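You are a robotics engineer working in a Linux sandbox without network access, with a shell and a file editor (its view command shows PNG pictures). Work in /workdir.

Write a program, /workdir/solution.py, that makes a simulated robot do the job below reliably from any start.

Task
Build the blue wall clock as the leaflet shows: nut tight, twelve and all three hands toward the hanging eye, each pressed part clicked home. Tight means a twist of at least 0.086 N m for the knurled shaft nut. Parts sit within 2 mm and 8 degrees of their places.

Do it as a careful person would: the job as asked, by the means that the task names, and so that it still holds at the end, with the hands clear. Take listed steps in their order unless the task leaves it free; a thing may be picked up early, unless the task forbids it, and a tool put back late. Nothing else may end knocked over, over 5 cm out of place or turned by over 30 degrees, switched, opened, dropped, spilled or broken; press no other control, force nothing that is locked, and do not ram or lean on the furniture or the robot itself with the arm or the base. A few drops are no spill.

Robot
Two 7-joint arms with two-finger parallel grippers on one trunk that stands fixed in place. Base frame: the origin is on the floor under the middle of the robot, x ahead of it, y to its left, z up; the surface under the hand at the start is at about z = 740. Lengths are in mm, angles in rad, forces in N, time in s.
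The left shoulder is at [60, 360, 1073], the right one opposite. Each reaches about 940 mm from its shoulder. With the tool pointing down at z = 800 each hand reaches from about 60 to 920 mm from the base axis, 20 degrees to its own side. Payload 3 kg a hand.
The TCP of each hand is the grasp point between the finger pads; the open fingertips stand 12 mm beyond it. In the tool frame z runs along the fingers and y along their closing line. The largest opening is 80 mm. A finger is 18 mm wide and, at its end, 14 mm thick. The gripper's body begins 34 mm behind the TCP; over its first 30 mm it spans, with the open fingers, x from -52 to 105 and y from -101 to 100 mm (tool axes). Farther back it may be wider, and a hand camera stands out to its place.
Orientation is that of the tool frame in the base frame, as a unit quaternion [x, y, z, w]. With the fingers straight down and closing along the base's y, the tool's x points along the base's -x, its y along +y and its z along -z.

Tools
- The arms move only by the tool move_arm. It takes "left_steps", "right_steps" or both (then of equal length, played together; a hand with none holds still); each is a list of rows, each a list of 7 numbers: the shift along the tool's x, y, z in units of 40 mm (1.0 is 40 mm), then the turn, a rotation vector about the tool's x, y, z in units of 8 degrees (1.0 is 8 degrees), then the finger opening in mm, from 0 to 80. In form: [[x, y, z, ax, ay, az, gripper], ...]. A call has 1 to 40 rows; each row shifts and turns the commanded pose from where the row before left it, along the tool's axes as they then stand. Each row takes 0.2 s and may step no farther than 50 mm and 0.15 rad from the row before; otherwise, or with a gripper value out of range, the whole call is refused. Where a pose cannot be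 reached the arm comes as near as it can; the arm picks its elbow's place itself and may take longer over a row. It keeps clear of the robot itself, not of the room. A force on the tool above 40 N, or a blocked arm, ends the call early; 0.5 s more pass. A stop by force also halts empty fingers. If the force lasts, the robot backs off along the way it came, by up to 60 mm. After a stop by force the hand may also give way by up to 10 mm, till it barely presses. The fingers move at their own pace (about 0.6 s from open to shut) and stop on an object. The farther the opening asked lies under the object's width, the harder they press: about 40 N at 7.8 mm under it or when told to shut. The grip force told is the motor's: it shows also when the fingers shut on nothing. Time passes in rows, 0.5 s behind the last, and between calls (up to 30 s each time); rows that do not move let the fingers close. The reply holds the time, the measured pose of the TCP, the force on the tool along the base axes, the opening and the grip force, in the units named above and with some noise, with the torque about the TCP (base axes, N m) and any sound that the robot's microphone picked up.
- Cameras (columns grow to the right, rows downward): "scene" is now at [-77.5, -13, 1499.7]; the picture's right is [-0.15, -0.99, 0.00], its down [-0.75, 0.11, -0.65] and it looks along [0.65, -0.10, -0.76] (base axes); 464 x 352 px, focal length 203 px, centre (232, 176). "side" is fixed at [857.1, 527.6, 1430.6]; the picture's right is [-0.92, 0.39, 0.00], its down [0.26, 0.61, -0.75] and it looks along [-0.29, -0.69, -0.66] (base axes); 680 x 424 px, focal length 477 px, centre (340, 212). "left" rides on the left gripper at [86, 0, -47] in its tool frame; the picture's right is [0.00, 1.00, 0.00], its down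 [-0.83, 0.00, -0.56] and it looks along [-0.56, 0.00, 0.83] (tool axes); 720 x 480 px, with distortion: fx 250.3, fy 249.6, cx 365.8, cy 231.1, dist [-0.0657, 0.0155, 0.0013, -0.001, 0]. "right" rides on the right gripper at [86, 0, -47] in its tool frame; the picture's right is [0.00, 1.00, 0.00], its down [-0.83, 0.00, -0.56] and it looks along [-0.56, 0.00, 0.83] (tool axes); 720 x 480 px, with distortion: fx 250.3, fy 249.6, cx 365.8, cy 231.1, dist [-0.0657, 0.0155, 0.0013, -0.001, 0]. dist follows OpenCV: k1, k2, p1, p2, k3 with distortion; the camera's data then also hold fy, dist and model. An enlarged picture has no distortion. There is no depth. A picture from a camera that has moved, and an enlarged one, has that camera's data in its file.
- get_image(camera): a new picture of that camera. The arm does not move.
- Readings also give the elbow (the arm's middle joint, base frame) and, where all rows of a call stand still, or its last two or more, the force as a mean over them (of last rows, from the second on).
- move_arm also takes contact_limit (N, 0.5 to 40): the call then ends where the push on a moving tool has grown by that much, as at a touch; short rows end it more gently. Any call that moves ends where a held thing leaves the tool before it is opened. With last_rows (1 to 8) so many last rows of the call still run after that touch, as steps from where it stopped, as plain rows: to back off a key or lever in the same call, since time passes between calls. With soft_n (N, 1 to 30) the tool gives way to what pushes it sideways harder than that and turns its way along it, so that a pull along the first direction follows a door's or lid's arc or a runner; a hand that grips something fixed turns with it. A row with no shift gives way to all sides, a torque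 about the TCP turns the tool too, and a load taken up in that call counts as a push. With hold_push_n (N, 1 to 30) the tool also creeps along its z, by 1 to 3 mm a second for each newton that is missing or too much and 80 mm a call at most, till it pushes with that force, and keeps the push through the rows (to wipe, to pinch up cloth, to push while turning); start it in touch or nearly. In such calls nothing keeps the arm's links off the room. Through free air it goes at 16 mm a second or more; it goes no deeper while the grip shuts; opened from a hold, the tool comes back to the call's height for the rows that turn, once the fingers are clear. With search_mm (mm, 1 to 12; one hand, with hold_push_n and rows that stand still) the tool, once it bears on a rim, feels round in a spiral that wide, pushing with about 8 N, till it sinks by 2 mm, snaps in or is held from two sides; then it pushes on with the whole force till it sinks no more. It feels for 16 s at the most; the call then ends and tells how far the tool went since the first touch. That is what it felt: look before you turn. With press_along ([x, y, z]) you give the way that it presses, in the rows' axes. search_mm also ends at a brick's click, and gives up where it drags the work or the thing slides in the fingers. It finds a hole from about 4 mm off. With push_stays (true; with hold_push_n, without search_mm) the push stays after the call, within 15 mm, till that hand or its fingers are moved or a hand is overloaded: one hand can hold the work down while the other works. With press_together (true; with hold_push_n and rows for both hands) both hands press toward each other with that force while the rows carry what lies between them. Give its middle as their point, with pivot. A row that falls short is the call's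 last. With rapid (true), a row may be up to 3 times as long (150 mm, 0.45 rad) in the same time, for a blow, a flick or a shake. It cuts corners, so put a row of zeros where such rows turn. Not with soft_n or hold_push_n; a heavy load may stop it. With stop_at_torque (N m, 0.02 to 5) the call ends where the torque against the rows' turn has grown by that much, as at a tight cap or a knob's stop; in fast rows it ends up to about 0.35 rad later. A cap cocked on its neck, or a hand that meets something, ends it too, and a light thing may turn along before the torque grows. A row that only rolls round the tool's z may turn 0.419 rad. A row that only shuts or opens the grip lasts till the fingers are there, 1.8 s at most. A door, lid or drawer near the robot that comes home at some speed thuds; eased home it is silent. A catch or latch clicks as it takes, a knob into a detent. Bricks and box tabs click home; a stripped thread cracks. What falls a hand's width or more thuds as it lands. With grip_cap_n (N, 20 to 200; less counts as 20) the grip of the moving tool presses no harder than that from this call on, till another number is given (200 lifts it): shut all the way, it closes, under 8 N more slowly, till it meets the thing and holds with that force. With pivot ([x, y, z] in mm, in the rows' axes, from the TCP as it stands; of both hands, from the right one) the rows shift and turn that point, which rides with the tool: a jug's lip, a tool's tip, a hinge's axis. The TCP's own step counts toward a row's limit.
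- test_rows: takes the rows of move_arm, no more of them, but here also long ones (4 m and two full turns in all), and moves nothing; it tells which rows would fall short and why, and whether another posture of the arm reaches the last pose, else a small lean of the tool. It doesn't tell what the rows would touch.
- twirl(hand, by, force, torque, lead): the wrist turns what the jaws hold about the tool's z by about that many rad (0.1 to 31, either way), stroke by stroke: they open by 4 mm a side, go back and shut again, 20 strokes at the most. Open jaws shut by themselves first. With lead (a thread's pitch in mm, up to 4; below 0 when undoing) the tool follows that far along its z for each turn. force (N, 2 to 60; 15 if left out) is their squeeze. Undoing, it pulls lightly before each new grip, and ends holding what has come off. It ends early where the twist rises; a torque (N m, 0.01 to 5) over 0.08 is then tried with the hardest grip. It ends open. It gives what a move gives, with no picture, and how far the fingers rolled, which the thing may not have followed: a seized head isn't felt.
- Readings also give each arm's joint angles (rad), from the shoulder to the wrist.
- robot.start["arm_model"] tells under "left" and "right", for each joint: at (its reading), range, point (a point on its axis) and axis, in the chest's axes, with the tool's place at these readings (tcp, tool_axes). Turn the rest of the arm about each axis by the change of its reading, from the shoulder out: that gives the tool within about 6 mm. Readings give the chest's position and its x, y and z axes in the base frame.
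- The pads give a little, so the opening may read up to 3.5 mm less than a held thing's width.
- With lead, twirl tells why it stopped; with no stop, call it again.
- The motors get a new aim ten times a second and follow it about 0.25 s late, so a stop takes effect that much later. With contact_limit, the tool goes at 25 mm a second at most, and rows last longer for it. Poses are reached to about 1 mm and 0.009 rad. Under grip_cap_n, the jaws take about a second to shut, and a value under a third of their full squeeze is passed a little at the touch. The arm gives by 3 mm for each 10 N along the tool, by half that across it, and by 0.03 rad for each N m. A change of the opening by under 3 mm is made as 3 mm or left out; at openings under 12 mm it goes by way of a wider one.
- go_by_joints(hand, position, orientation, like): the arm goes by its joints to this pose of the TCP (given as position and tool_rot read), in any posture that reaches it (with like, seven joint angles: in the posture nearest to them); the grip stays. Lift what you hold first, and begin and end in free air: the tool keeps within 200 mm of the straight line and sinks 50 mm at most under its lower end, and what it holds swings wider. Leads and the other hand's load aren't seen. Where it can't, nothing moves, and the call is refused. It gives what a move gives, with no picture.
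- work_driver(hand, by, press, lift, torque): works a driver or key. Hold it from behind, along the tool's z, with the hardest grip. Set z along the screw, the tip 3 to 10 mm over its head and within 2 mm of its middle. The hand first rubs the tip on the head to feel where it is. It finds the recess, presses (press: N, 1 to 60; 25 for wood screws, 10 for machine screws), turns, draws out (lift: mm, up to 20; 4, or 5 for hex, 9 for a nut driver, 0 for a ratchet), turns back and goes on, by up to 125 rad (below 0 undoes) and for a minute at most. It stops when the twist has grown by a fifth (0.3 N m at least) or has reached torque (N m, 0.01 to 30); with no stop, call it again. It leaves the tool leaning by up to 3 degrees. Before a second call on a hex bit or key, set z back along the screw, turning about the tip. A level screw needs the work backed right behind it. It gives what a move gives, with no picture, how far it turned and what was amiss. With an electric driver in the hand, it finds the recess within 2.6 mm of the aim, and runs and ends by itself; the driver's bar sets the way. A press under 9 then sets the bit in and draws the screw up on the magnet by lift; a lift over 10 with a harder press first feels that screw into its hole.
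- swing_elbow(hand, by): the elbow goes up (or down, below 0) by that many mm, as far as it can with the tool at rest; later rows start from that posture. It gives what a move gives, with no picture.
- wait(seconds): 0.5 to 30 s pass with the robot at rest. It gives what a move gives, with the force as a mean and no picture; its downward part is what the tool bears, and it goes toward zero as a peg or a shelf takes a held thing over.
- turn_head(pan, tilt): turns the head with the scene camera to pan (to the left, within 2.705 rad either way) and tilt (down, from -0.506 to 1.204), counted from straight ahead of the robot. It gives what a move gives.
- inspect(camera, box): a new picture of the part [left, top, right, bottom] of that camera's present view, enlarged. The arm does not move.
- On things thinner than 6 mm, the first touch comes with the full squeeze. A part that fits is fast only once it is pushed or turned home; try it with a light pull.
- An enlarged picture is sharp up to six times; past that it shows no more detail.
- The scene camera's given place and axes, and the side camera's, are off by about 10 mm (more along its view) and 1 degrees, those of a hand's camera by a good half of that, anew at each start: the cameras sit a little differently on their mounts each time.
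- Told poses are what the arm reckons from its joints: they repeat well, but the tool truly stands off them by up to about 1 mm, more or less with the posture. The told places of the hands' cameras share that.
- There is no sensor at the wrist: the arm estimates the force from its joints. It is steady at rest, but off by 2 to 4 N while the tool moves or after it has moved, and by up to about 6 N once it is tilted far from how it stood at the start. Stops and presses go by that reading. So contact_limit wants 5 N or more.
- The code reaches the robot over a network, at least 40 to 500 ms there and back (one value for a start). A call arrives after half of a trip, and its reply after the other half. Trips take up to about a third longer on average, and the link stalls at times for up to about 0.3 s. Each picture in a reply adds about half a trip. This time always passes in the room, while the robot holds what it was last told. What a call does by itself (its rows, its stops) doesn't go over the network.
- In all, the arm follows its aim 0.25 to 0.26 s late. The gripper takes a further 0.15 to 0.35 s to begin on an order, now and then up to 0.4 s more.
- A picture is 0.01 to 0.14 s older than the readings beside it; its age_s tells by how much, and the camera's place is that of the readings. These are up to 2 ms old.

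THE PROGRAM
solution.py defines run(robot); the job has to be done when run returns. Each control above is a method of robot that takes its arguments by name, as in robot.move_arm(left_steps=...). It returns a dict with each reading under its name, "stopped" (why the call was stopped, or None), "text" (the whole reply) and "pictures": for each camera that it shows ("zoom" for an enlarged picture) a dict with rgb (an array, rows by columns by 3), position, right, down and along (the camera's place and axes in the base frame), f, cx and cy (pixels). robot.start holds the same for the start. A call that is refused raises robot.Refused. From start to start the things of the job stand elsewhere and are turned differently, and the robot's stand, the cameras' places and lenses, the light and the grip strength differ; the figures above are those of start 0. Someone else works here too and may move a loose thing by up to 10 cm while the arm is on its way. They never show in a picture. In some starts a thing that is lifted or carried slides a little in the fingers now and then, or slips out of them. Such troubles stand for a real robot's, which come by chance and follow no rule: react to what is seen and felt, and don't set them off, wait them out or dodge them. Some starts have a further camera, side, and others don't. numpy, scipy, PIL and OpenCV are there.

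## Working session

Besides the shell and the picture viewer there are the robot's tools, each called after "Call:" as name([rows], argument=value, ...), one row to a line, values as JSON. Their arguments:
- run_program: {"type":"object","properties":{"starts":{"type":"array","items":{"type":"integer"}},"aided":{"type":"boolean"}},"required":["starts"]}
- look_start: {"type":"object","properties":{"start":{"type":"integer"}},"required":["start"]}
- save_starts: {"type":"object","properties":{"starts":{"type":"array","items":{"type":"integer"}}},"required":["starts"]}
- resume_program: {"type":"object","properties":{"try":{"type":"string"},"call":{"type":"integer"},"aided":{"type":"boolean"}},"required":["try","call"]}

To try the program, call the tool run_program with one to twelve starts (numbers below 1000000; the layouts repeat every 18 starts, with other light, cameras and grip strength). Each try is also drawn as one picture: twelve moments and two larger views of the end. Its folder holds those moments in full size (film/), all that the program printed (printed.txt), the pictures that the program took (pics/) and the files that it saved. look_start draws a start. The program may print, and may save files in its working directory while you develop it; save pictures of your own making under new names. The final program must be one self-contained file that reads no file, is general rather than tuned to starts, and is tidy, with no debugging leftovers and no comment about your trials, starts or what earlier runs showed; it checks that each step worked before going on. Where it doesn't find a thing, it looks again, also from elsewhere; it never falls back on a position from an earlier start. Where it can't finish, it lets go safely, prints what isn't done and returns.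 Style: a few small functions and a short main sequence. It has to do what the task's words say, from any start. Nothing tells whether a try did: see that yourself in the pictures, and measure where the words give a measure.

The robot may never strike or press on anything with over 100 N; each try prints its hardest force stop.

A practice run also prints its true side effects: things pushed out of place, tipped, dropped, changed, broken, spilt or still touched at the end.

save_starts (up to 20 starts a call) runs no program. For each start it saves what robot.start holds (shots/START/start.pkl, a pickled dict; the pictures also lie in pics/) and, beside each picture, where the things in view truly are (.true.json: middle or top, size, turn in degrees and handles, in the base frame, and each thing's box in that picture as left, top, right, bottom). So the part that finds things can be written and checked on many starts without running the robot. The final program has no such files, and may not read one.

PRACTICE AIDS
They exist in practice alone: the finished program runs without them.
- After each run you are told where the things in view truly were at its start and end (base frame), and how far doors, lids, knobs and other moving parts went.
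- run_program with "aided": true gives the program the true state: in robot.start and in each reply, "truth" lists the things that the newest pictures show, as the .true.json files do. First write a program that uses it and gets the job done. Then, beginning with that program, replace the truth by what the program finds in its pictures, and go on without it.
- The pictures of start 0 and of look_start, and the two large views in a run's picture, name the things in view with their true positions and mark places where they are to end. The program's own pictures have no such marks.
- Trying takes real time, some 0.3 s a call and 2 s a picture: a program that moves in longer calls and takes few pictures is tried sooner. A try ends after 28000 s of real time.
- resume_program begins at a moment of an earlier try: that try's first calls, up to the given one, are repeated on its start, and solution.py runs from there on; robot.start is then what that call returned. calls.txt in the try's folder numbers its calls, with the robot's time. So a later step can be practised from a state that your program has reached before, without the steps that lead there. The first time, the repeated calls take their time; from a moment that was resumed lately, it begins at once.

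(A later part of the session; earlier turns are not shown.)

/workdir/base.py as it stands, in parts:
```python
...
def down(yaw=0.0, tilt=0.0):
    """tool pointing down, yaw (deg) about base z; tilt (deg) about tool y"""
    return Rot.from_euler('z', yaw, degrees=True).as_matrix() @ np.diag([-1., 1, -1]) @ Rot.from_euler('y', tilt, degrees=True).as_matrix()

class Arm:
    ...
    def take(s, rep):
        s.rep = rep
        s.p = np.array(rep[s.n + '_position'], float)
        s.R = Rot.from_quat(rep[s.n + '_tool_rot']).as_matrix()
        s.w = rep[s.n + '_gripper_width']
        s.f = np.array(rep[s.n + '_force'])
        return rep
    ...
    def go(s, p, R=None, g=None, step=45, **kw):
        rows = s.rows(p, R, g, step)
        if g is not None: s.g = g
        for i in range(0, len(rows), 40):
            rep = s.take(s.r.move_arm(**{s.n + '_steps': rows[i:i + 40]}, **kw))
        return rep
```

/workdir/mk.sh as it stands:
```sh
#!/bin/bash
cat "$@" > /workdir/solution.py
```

View /workdir/runs/003_start0/pics/004_right.png

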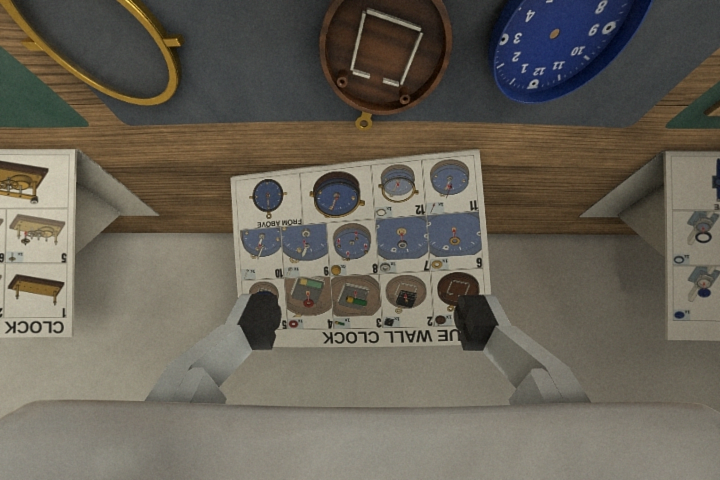

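View /workdir/runs/003_start0/pics/005_zoom.png

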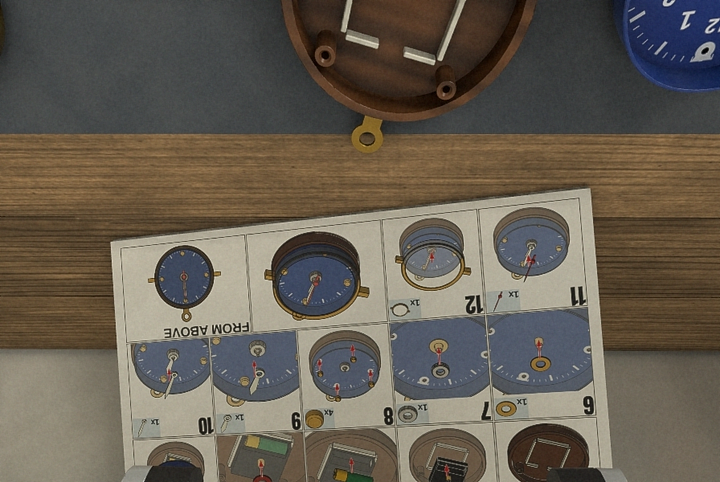

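View /workdir/runs/003_start0/pics/007_right.png

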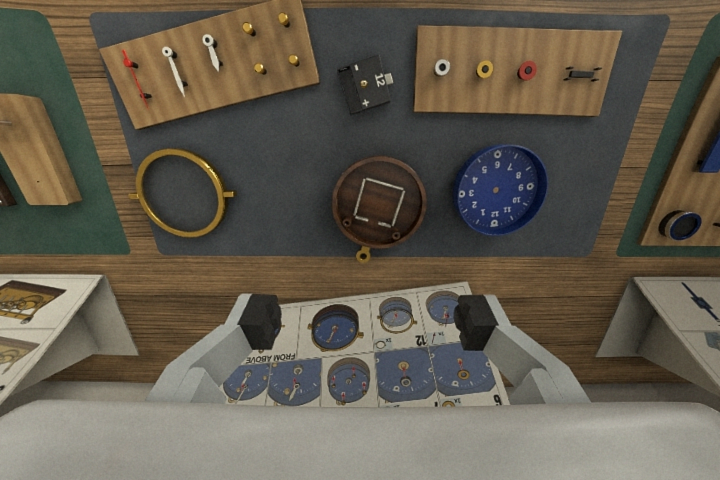

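View /workdir/runs/003_start0/film.png

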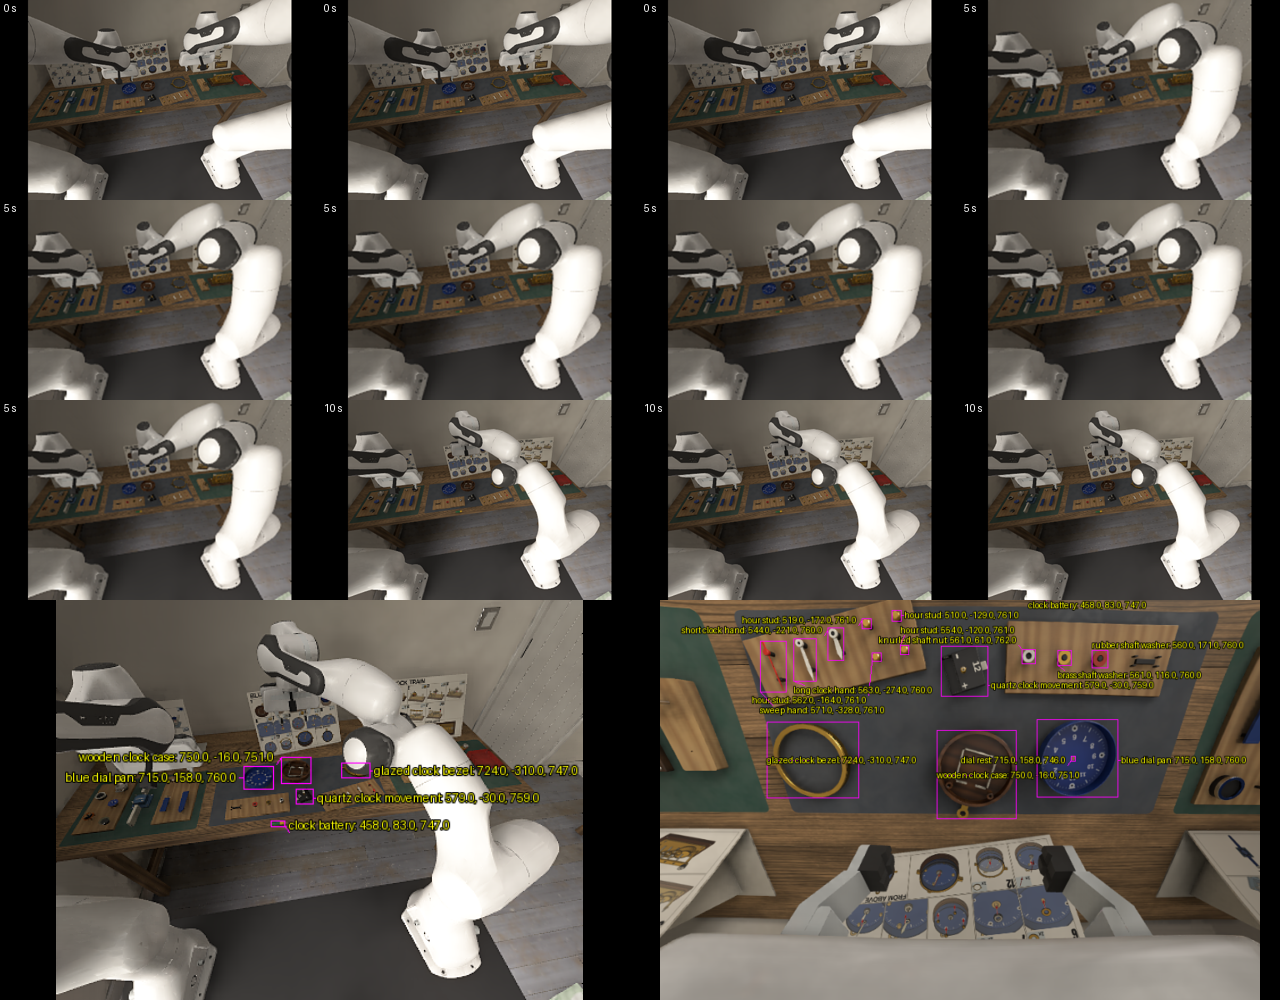

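```bash
cd /workdir; cat >> base.py <<'E'

def proj(c, P):
    """base point(s) -> pixel"""
    P = np.asarray(P, float) - c['position']
    z = P @ c['along']; x = P @ c['right'] / z; y = P @ c['down'] / z
    if 'dist' in c:
        k1, k2, p1, p2, k3 = c['dist']; r2 = x * x + y * y
        q = 1 + r2 * (k1 + r2 * (k2 + r2 * k3))
        x, y = x * q + 2 * p1 * x * y + p2 * (r2 + 2 * x * x), y * q + p1 * (r2 + 2 * y * y) + 2 * p2 * x * y
    return np.stack([c['cx'] + c['f'] * x, c['cy'] + c.get('fy', c['f']) * y], -1)
E
cat > e1.py <<'E'

def zoom(robot, A, P, half):
    cam = dict(robot.start['pictures'][A.n])
    cam['position'] = A.p + A.R @ [86, 0, -47]; cam['right'] = A.R @ [0, 1, 0]; cam['down'] = A.R @ [-.826, 0, -.564]; cam['along'] = A.R @ [-.564, 0, .826]
    u, v = proj(cam, P)
    h = half * 250 / np.linalg.norm(np.array(P) - cam['position'])
    return robot.inspect(camera=A.n, box=[int(u - 1.5 * h), int(v - h), int(u + 1.5 * h), int(v + h)])

def run(robot):
    L = Arm(robot, 'left'); R = Arm(robot, 'right')
    L.go([450, 400, 1050])
    rep = R.go([750, -40, 1080], down(0, -32))
    rep = robot.get_image(camera='right')
    for y in (95, 150, 205):
        for x in (215, 315, 415):
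            rep = robot.inspect(camera='right', box=[x, y, x + 120, y + 80])
    for name, P, half in (('case', [750, -16, 751], 95), ('mov', [579, -30, 759], 50), ('wash', [560, 116, 760], 55), ('dial', [715, 158, 760], 80), ('cradle', [560, 240, 760], 40), ('bat', [458, 83, 747], 30), ('studs', [535, -145, 761], 40), ('hands', [560, -274, 760], 55), ('bezel', [724, -310, 747], 90)):
        R.go([P[0] - 20, P[1], 880], down(0, 0))
        zoom(robot, R, P, half)
E
./mk.sh base.py e1.py
```

```text
(no output)
```

Call:
run_program(starts=[0])

```text
start 0: the program ran to its end; ended at 39 s after 30 calls; force stops 0; side effects: none; picture: runs/004_start0/film.png
truly, at the start (base frame, mm): wooden clock case middle [750.0, -16.0, 751.0], turned -106.0 degrees; rubber shaft washer middle [560.0, 171.0, 760.0], turned -90.0 degrees; blue dial pan middle [715.0, 158.0, 760.0], turned -83.0 degrees; brass shaft washer middle [561.0, 116.0, 760.0], turned -90.0 degrees; quartz clock movement middle [579.0, -30.0, 759.0], turned 17.0 degrees; clock battery middle [458.0, 83.0, 747.0], turned -90.0 degrees; knurled shaft nut middle [561.0, 61.0, 762.0], turned -90.0 degrees; hour stud middle [554.0, -120.0, 761.0], turned -79.0 degrees; hour stud middle [510.0, -129.0, 761.0], turned -79.0 degrees; hour stud middle [562.0, -164.0, 761.0], turned -79.0 degrees; hour stud middle [519.0, -172.0, 761.0], turned -79.0 degrees; short clock hand middle [544.0, -221.0, 760.0], turned -79.0 degrees; long clock hand middle [563.0, -274.0, 760.0], turned -79.0 degrees; sweep hand middle [571.0, -328.0, 761.0], turned -79.0 degrees; glazed clock bezel middle [724.0, -310.0, 747.0], turned -89.0 degrees; washer board middle [560.0, 161.0, 750.0], turned -90.0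 degrees
truly, at the end (base frame, mm): wooden clock case middle [750.0, -16.0, 751.0], turned -106.0 degrees; rubber shaft washer middle [560.0, 171.0, 760.0], turned -90.0 degrees; blue dial pan middle [715.0, 158.0, 760.0], turned -83.0 degrees; brass shaft washer middle [561.0, 116.0, 760.0], turned -90.0 degrees; quartz clock movement middle [579.0, -30.0, 759.0], turned 17.0 degrees; clock battery middle [458.0, 83.0, 747.0], turned -90.0 degrees; knurled shaft nut middle [561.0, 61.0, 762.0], turned -90.0 degrees; hour stud middle [554.0, -120.0, 761.0], turned -79.0 degrees; hour stud middle [510.0, -129.0, 761.0], turned -79.0 degrees; hour stud middle [562.0, -164.0, 761.0], turned -79.0 degrees; hour stud middle [519.0, -172.0, 761.0], turned -79.0 degrees; short clock hand middle [544.0, -221.0, 760.0], turned -79.0 degrees; long clock hand middle [563.0, -274.0, 760.0], turned -79.0 degrees; sweep hand middle [571.0, -328.0, 761.0], turned -79.0 degrees; glazed clock bezel middle [724.0, -310.0, 747.0], turned -89.0 degrees; hands board middle [554.0, -235.0, 750.0], turned -79.0 degrees
```

```bash
cd /workdir; ls runs/004_start0/pics; cat > mont.py <<'E'
import sys
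from PIL import Image
# mont.py out cols scale rot files...
out,cols,sc,rot=sys.argv[1],int(sys.argv[2]),float(sys.argv[3]),int(sys.argv[4])
from PIL import ImageDraw
ims=[]
for f in sys.argv[5:]:
    i=Image.open(f).convert('RGB').rotate(rot,expand=True); i=i.resize((int(i.width*sc),int(i.height*sc)),Image.LANCZOS)
    ImageDraw.Draw(i).text((2,2),f[-28:],fill=(255,255,0)); ims.append(i)
w=max(i.width for i in ims);h=max(i.height for i in ims)
rows=(len(ims)+cols-1)//cols
M=Image.new('RGB',(w*cols,h*rows))
for k,i in enumerate(ims): M.paste(i,((k%cols)*w,(k//cols)*h))
M.save(out)
E
P=runs/004_start0/pics; Z=($(ls $P/*zoom.png)); python3 mont.py /tmp/a.png 3 0.9 180 ${Z[8]} ${Z[7]} ${Z[6]} ${Z[5]} ${Z[4]} ${Z[3]} ${Z[2]} ${Z[1]} ${Z[0]}
```

```text
000_left.json
000_left.png
000_right.json
000_right.png
000_scene.json
000_scene.png
000_side.json
000_side.png
004_right.json
004_right.png
005_zoom.json
005_zoom.png
006_zoom.json
006_zoom.png
007_zoom.json
007_zoom.png
008_zoom.json
008_zoom.png
009_zoom.json
009_zoom.png
010_zoom.json
010_zoom.png
011_zoom.json
011_zoom.png
012_zoom.json
012_zoom.png
014_zoom.json
014_zoom.png
016_zoom.json
016_zoom.png
019_zoom.json
019_zoom.png
021_zoom.json
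021_zoom.png
024_zoom.json
024_zoom.png
026_zoom.json
026_zoom.png
029_zoom.json
029_zoom.png
031_zoom.json
031_zoom.png
034_zoom.json
034_zoom.png
036_zoom.json
036_zoom.png
```

View /tmp/a.png

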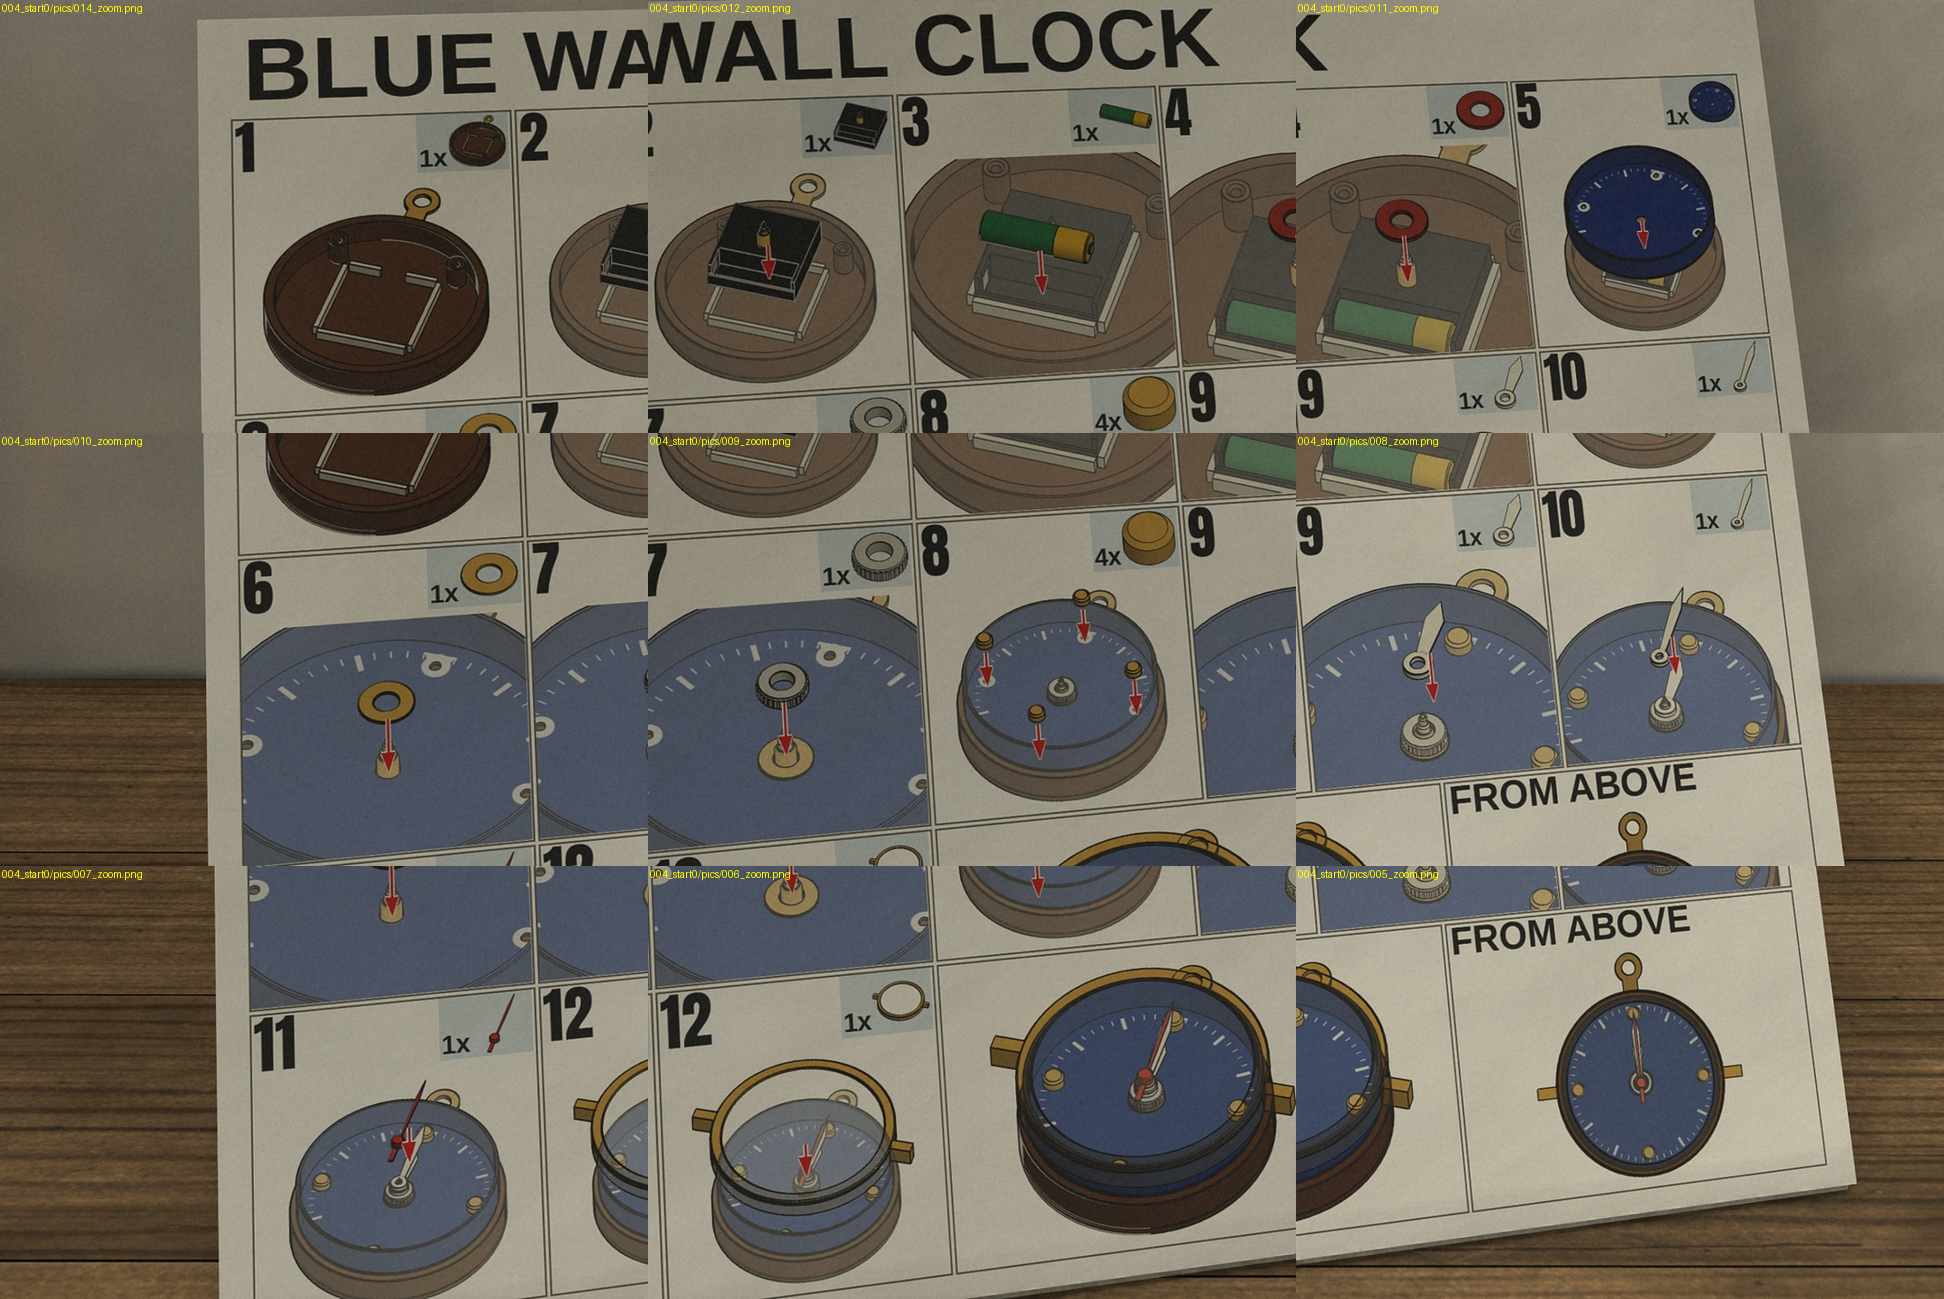

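```bash
cd /workdir; P=runs/004_start0/pics; Z=($(ls $P/*zoom.png)); python3 mont.py /tmp/a.png 3 0.9 0 ${Z[@]:9}
```

```text
(no output)
```

View /tmp/a.png

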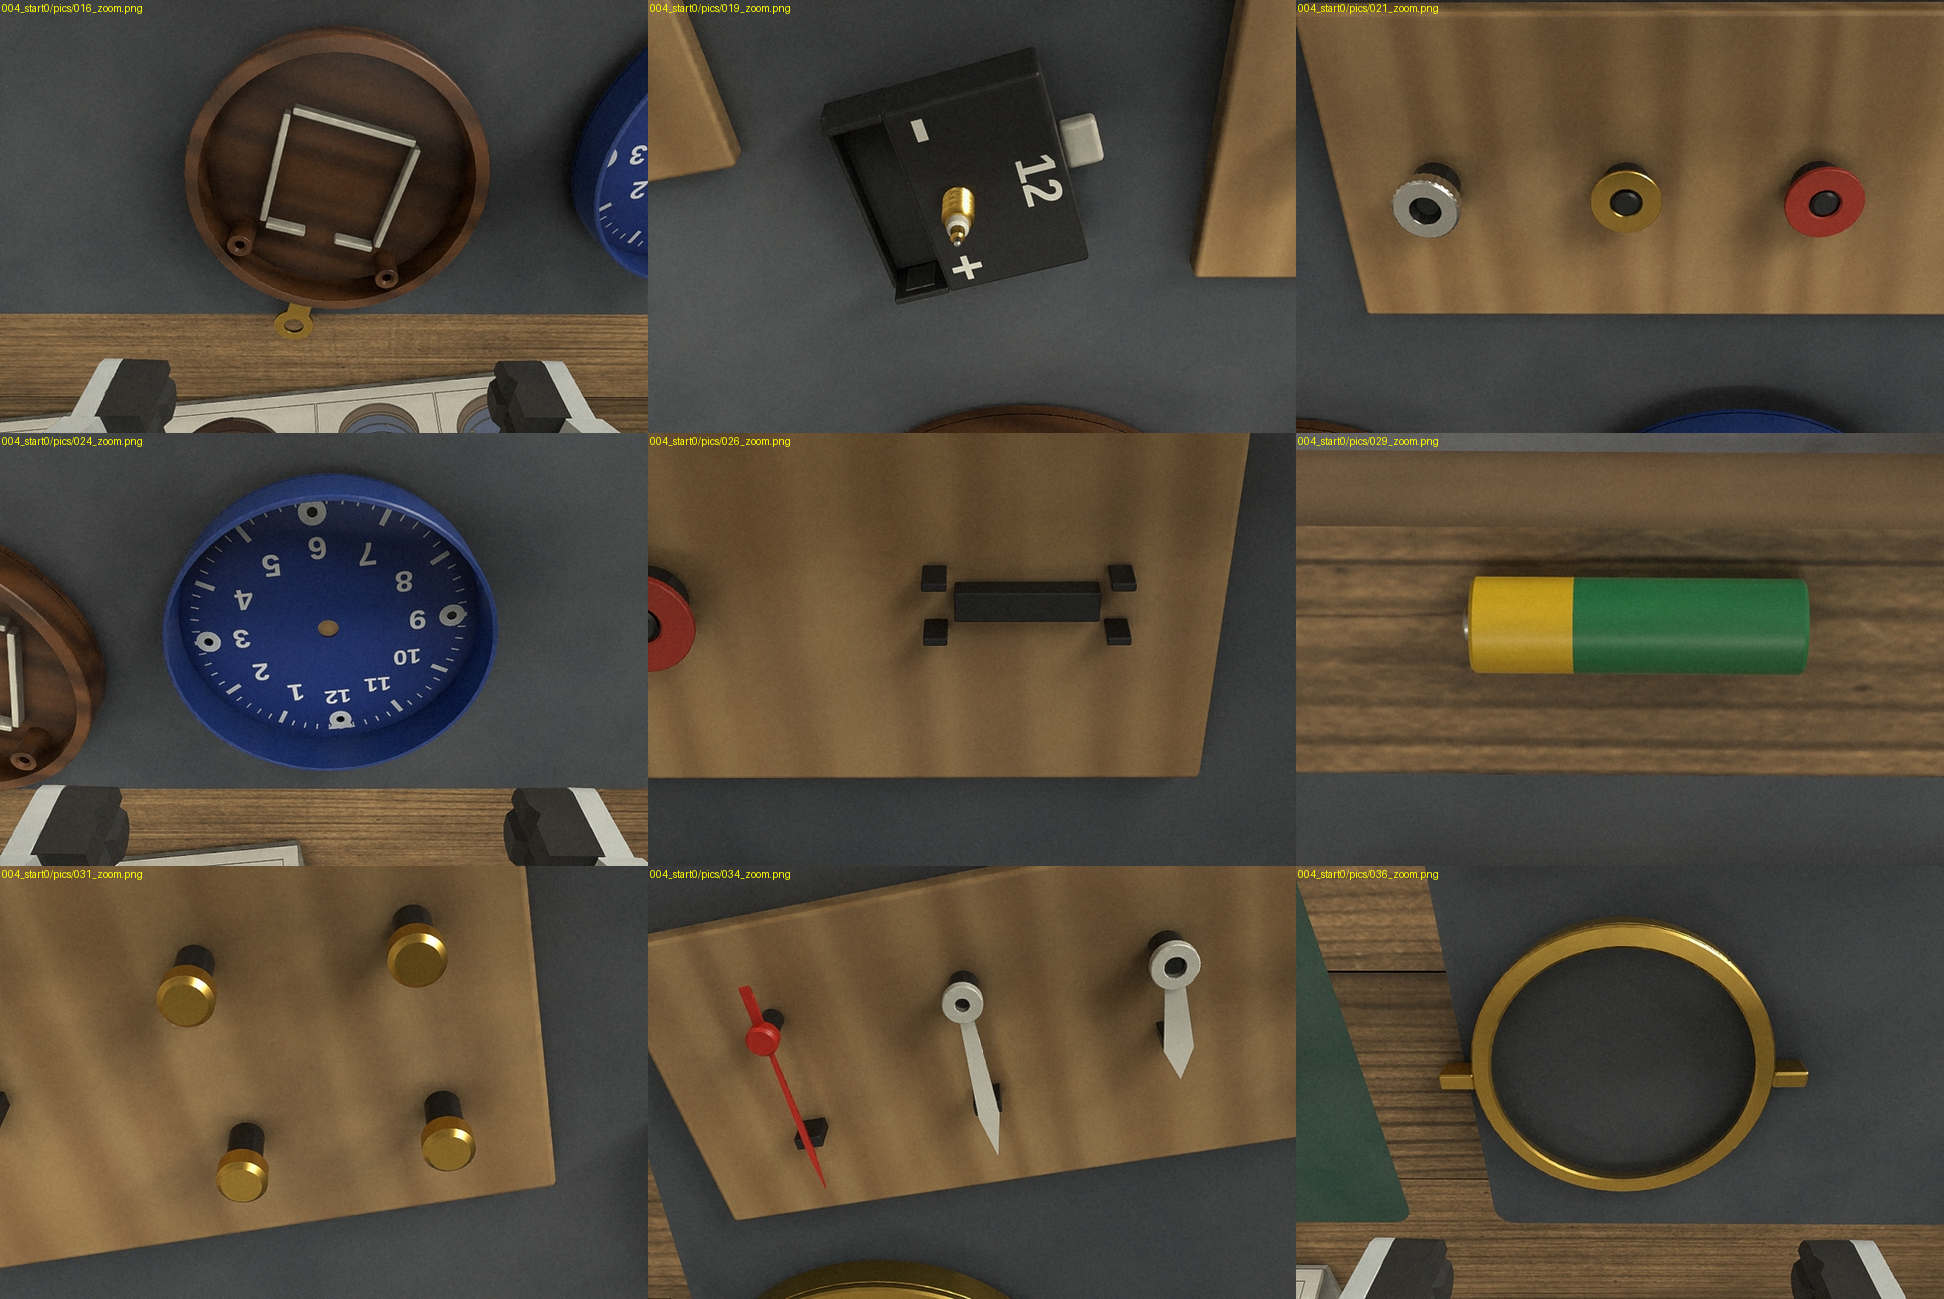

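```bash
cd /workdir; python3 mont.py /tmp/a.png 3 0.8 0 shots/{2,4,5,6,8,9,10,12,15,16,17,3}/pics/000_left.png; for s in $(seq 0 17); do python3 -c "
import json;d=json.load(open('shots/$s/pics/000_left.json'));e=json.load(open('shots/$s/pics/000_right.json'));c=json.load(open('shots/$s/pics/000_scene.json'));print($s,d['f'],d['fy'],d['cx'],d['cy'],d['dist'],e['f'],e['cx'],c['f'],c['position'])"; done
```

```text
0 250.3 249.6 365.8 231.1 [-0.0657, 0.0155, 0.0013, -0.001, 0] 250.3 365.8 203.0 [-77.5, -13.0, 1499.7]
1 250.3 249.6 365.8 231.1 [-0.0657, 0.0155, 0.0013, -0.001, 0] 250.3 365.8 211.9 [-77.6, 6.4, 1498.6]
2 250.3 249.6 365.8 231.1 [-0.0657, 0.0155, 0.0013, -0.001, 0] 250.3 365.8 203.1 [-75.4, 14.6, 1502.8]
3 250.3 249.6 365.8 231.1 [-0.0657, 0.0155, 0.0013, -0.001, 0] 250.3 365.8 194.9 [-82.0, -5.8, 1492.9]
4 250.3 249.6 365.8 231.1 [-0.0657, 0.0155, 0.0013, -0.001, 0] 250.3 365.8 230.2 [-78.6, -8.3, 1497.5]
5 250.3 249.6 365.8 231.1 [-0.0657, 0.0155, 0.0013, -0.001, 0] 250.3 365.8 226.8 [-65.8, 11.6, 1519.6]
6 250.3 249.6 365.8 231.1 [-0.0657, 0.0155, 0.0013, -0.001, 0] 250.3 365.8 215.4 [-75.0, 11.4, 1503.0]
7 250.3 249.6 365.8 231.1 [-0.0657, 0.0155, 0.0013, -0.001, 0] 250.3 365.8 211.9 [-79.9, 11.1, 1496.1]
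8 250.3 249.6 365.8 231.1 [-0.0657, 0.0155, 0.0013, -0.001, 0] 250.3 365.8 175.4 [-78.0, 19.1, 1500.4]
9 250.3 249.6 365.8 231.1 [-0.0657, 0.0155, 0.0013, -0.001, 0] 250.3 365.8 229.8 [-73.5, 7.4, 1504.6]
10 250.3 249.6 365.8 231.1 [-0.0657, 0.0155, 0.0013, -0.001, 0] 250.3 365.8 220.8 [-72.7, 6.1, 1505.5]
11 250.3 249.6 365.8 231.1 [-0.0657, 0.0155, 0.0013, -0.001, 0] 250.3 365.8 212.4 [-73.0, -5.1, 1505.0]
12 250.3 249.6 365.8 231.1 [-0.0657, 0.0155, 0.0013, -0.001, 0] 250.3 365.8 208.0 [-80.4, -1.6, 1494.6]
13 250.3 249.6 365.8 231.1 [-0.0657, 0.0155, 0.0013, -0.001, 0] 250.3 365.8 230.6 [-75.1, 16.0, 1503.7]
14 250.3 249.6 365.8 231.1 [-0.0657, 0.0155, 0.0013, -0.001, 0] 250.3 365.8 193.1 [-73.6, 12.0, 1504.9]
15 250.3 249.6 365.8 231.1 [-0.0657, 0.0155, 0.0013, -0.001, 0] 250.3 365.8 226.7 [-77.2, -5.7, 1499.0]
16 250.3 249.6 365.8 231.1 [-0.0657, 0.0155, 0.0013, -0.001, 0] 250.3 365.8 237.4 [-88.0, 1.1, 1486.3]
17 250.3 249.6 365.8 231.1 [-0.0657, 0.0155, 0.0013, -0.001, 0] 250.3 365.8 223.2 [-73.8, 13.8, 1505.2]
```

View /tmp/a.png

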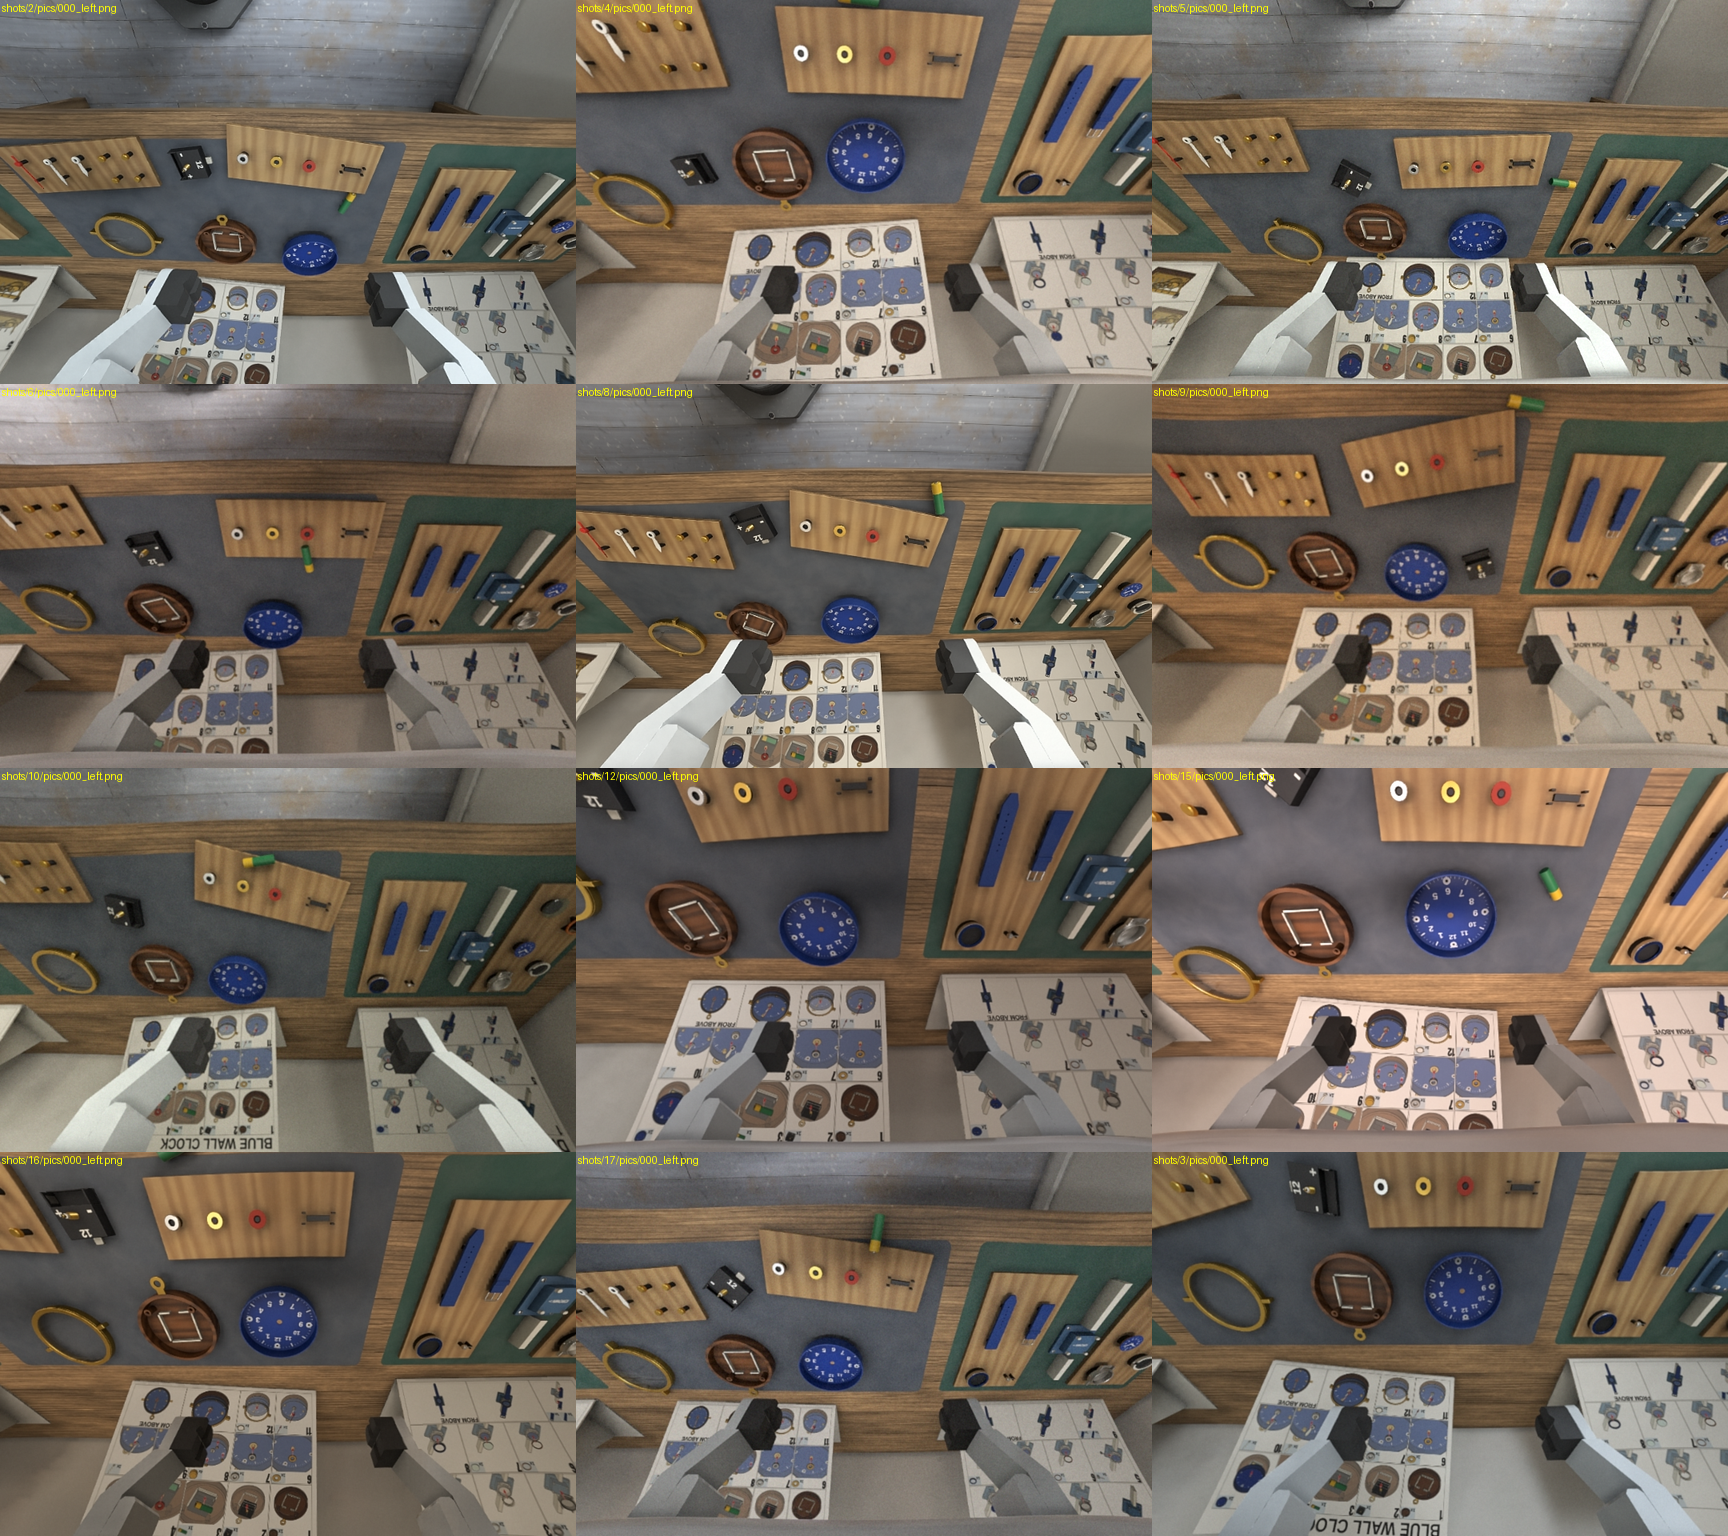

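```bash
cd /workdir; cat >> base.py <<'E'

import pickle
LOG = []
def zoom(robot, A, P, half, tag=''):
    cam = dict(robot.start['pictures'][A.n])
    cam['position'] = A.p + A.R @ [86, 0, -47]; cam['right'] = A.R @ [0, 1, 0]; cam['down'] = A.R @ [-.826, 0, -.564]; cam['along'] = A.R @ [-.564, 0, .826]
    u, v = proj(cam, P)
    h = max(40, half * 250 / np.linalg.norm(np.array(P) - cam['position']))
    u = np.clip(u, 1.5 * h, 720 - 1.5 * h); v = np.clip(v, h, 480 - h)
    rep = robot.inspect(camera=A.n, box=[int(u - 1.5 * h), int(v - h), int(u + 1.5 * h), int(v + h)])
    LOG.append(dict(tag=tag, pic=rep['pictures']['zoom'], rep={k: v for k, v in A.rep.items() if k != 'pictures'}, arm=A.n))
    return rep
E
cat > e1.py <<'E'

def run(robot):
    L = Arm(robot, 'left'); R = Arm(robot, 'right')
    D = np.array([715, 158, 752.])
    L.go([700, 158, 850], down(0))
    def show(t):
        print(t, L.p, np.round(np.degrees(Rot.from_matrix(down(0).T @ L.R).as_rotvec()), 2), L.f, L.w, L.rep['time'])
    show('arrive')
    for k in range(3):
        L.take(robot.move_arm(left_steps=[[0, 0, 0, 0, 0, 0, 80]])); show('zero')
    L.take(robot.wait(seconds=2)); show('wait')
    for ax in range(3):
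        for d in (0.2, 0.2, 0.2, 0.2, 0.5, 0.5, -0.5, -0.5, -0.2, -0.2, -.2, -.2, 3, -3):
            row = [0, 0, 0, 0, 0, 0, 80]; row[ax] = d / 40
            L.take(robot.move_arm(left_steps=[row])); show(f'{ax} {d}')
    for d in (0.2, 0.2, 0.2, 0.5, -0.5, -0.2, -0.2, -0.2):
        L.take(robot.move_arm(left_steps=[[0, 0, 0, 0, 0, d / 8, 80]])); show(f'rz {d}')
    for d in (0.2, 0.2, 0.2, 0.5, -0.5, -0.2, -0.2, -0.2):
        L.take(robot.move_arm(left_steps=[[0, 0, 0, 0, d / 8, 0, 80]])); show(f'ry {d}')
    for p, yaw, tilt in (([715,158,830],0,0),([715,158,830],45,0),([715,158,830],90,0),([715,158,830],-45,0),([715,158,830],-90,0),([715,158,830],-135,0),([715,158,830],0,0),([735,158,830],0,0),([715,198,830],0,0),([715,118,830],0,0),([755,158,890],0,0),([745,158,830],0,20),([715,158,830],0,-12)):
        L.go(p, down(yaw, tilt)); L.take(robot.wait(seconds=0.5))
        print(p, yaw, tilt, L.p, np.round(np.degrees(Rot.from_matrix(down(yaw, tilt).T @ L.R).as_rotvec()), 2), L.rep['left_joint angles'], L.f)
        rep = zoom(robot, L, D, 60, 'dial')
    print({k: v for k, v in rep.items() if k != 'pictures'})
    L.go([540, 230, 800], down(0))
    for g in (80, 40, 20, 0):
        L.go(L.p, L.R, g); L.take(robot.wait(seconds=1))
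        zoom(robot, L, L.p + [0, 0, -8], max(18, g * .5), f'fing{g}')
    L.go([560, 100, 900], down(0))
    R.go([560, -40, 880], down(90, -25))
    for yaw, g in ((0, 0), (-45, 0), (-90, 0), (-90, 20)):
        L.go([560, 100, 900], down(yaw), g); L.take(robot.wait(seconds=1))
        zoom(robot, R, L.p + [0, 0, 10], 40, f'side{yaw}')
    pickle.dump(LOG, open('log.pkl', 'wb'))
E
./mk.sh base.py e1.py
```

```text
(no output)
```

Call:
run_program(starts=[0])

```text
start 0: the program ran to its end; ended at 165 s after 129 calls; force stops 0; side effects: none; picture: runs/005_start0/film.png
truly, at the start (base frame, mm): wooden clock case middle [750.0, -16.0, 751.0], turned -106.0 degrees; rubber shaft washer middle [560.0, 171.0, 760.0], turned -90.0 degrees; blue dial pan middle [715.0, 158.0, 760.0], turned -83.0 degrees; brass shaft washer middle [561.0, 116.0, 760.0], turned -90.0 degrees; quartz clock movement middle [579.0, -30.0, 759.0], turned 17.0 degrees; clock battery middle [458.0, 83.0, 747.0], turned -90.0 degrees; knurled shaft nut middle [561.0, 61.0, 762.0], turned -90.0 degrees; hour stud middle [554.0, -120.0, 761.0], turned -79.0 degrees; hour stud middle [510.0, -129.0, 761.0], turned -79.0 degrees; hour stud middle [562.0, -164.0, 761.0], turned -79.0 degrees; hour stud middle [519.0, -172.0, 761.0], turned -79.0 degrees; short clock hand middle [544.0, -221.0, 760.0], turned -79.0 degrees; long clock hand middle [563.0, -274.0, 760.0], turned -79.0 degrees; sweep hand middle [571.0, -328.0, 761.0], turned -79.0 degrees; glazed clock bezel middle [724.0, -310.0, 747.0], turned -89.0 degrees; washer board middle [560.0, 161.0, 750.0], turned -90.0 degrees
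truly, at the end (base frame, mm): wooden clock case middle [750.0, -16.0, 751.0], turned -106.0 degrees; rubber shaft washer middle [560.0, 171.0, 760.0], turned -90.0 degrees; blue dial pan middle [715.0, 158.0, 760.0], turned -83.0 degrees; brass shaft washer middle [561.0, 116.0, 760.0], turned -90.0 degrees; quartz clock movement middle [579.0, -30.0, 759.0], turned 17.0 degrees; clock battery middle [458.0, 83.0, 747.0], turned -90.0 degrees; knurled shaft nut middle [561.0, 61.0, 762.0], turned -90.0 degrees; hour stud middle [554.0, -120.0, 761.0], turned -79.0 degrees; hour stud middle [510.0, -129.0, 761.0], turned -79.0 degrees; hour stud middle [562.0, -164.0, 761.0], turned -79.0 degrees; hour stud middle [519.0, -172.0, 761.0], turned -79.0 degrees; short clock hand middle [544.0, -221.0, 760.0], turned -79.0 degrees; long clock hand middle [563.0, -274.0, 760.0], turned -79.0 degrees; sweep hand middle [571.0, -328.0, 761.0], turned -79.0 degrees; glazed clock bezel middle [724.0, -310.0, 747.0], turned -89.0 degrees; washer board middle [560.0, 161.0, 750.0], turned -90.0 degrees
 [ 0.   -0.11  0.46] [ 0.9  1.  -1. ] 79.9 62.5
rz -0.2 [699.7 157.6 849.9] [ 0.   -0.11 -0.11] [-0.3  0.7 -0.6] 79.9 63.7
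ry 0.2 [699.7 157.6 850. ] [ 0.   -0.11 -0.11] [-0.2  0.7 -0.7] 79.9 64.8
ry 0.2 [699.9 157.6 849.9] [ 0.    0.46 -0.11] [ 0.8  0.8 -0.2] 79.9 65.9
ry 0.2 [699.8 157.6 850. ] [ 0.    0.46 -0.11] [ 0.8  0.9 -0.2] 79.9 67.0
ry 0.5 [699.9 157.7 849.9] [-0.11  0.92 -0.11] [ 0.   0.6 -0.4] 79.9 68.1
ry -0.5 [699.9 157.7 850. ] [-0.11  0.92 -0.11] [ 0.   0.7 -0.3] 79.9 69.2
ry -0.2 [699.8 157.7 850.1] [ 0.    0.34 -0.11] [ 0.4 -0.1 -1.5] 79.9 70.3
ry -0.2 [699.8 157.7 850. ] [ 0.    0.34 -0.11] [ 0.4 -0.1 -1.5] 79.9 71.4
ry -0.2 [699.7 157.7 850.1] [ 0.   -0.11 -0.11] [ 1.4  0.2 -0.3] 79.9 72.5
[715, 158, 830] 0 0 [715.1 157.8 829.7] [ 0.   -0.11 -0.11] [0.269, 0.724, 0.035, 1.649, -0.033, 0.768, 0.321] [-0.1  0.1  0.5]
[715, 158, 830] 45 0 [715.7 157.6 830.1] [-0.09  0.21  0.44] [0.396, 0.73, -0.112, 1.641, 0.106, 0.78, 1.014] [ 0.7 -0.5 -0.6]
[715, 158, 830] 90 0 [714.7 157.7 830.5] [-0.16  0.    0.16] [0.524, 0.744, -0.258, 1.642, 0.246, 0.791, 1.726] [ 1.6 -0.5 -0.7]
[715, 158, 830] -45 0 [714.6 157.8 830.2] [-0.41 -0.08 -0.44] [0.145, 0.73, 0.178, 1.653, -0.176, 0.771, -0.374] [ 0.7 -0.7 -0.2]
[715, 158, 830] -90 0 [715.8 158.5 829.6] [ 0.41 -0.24  0.16] [0.012, 0.761, 0.332, 1.634, -0.307, 0.805, -1.1] [1.  0.3 0. ]
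[715, 158, 830] -135 0 [715.  157.7 830.9] [-0.09  0.21 -0.18] [-0.096, 0.789, 0.464, 1.635, -0.45, 0.824, -1.794] [ 0.9 -0.9 -0.1]
[715, 158, 830] 0 0 [714.1 157.9 828.8] [0.11 0.   0.23] [0.271, 0.723, 0.033, 1.655, -0.028, 0.764, 0.312] [1.4 0.1 0.3]
[735, 158, 830] 0 0 [735.6 158.7 830.6] [ 0.11  0.11 -0.34] [0.265, 0.778, 0.03, 1.546, -0.026, 0.819, 0.309] [-0.2 -1.   0.5]
[715, 198, 830] 0 0 [715.1 197.  829.6] [-0.46  0.    0.23] [0.225, 0.696, 0.021, 1.698, -0.03, 0.749, 0.26] [ 0.2 -1.8  1.2]
[715, 118, 830] 0 0 [714.4 118.2 830. ] [0.11 0.11 0.23] [0.321, 0.757, 0.038, 1.585, -0.033, 0.799, 0.368] [1.2 0.3 0.4]
[755, 158, 890] 0 0 [754.6 158.9 890.4] [ 0.11  0.11 -0.23] [0.258, 0.74, 0.03, 1.443, -0.023, 0.96, 0.298] [ 0.9 -1.2 -0.7]
[745, 158, 830] 0 20 [746.  157.7 830.1] [ 0.09 -0.19  0.13] [0.229, 1.087, 0.065, 0.937, 0.033, 1.452, 0.257] [ 0.4 -0.8  2. ]
[715, 158, 830] 0 -12 [714.9 158.2 829.6] [ 0.09  0.29 -0.24] [0.333, 0.667, -0.033, 1.822, -0.094, 0.461, 0.393] [ 1.5 -1.6  0.7]
{'stopped': None, 'text': '2.17 times; it has an f, cx and cy of its own', '2.17 times; it has an f, cx and cy of its own': ''}
```

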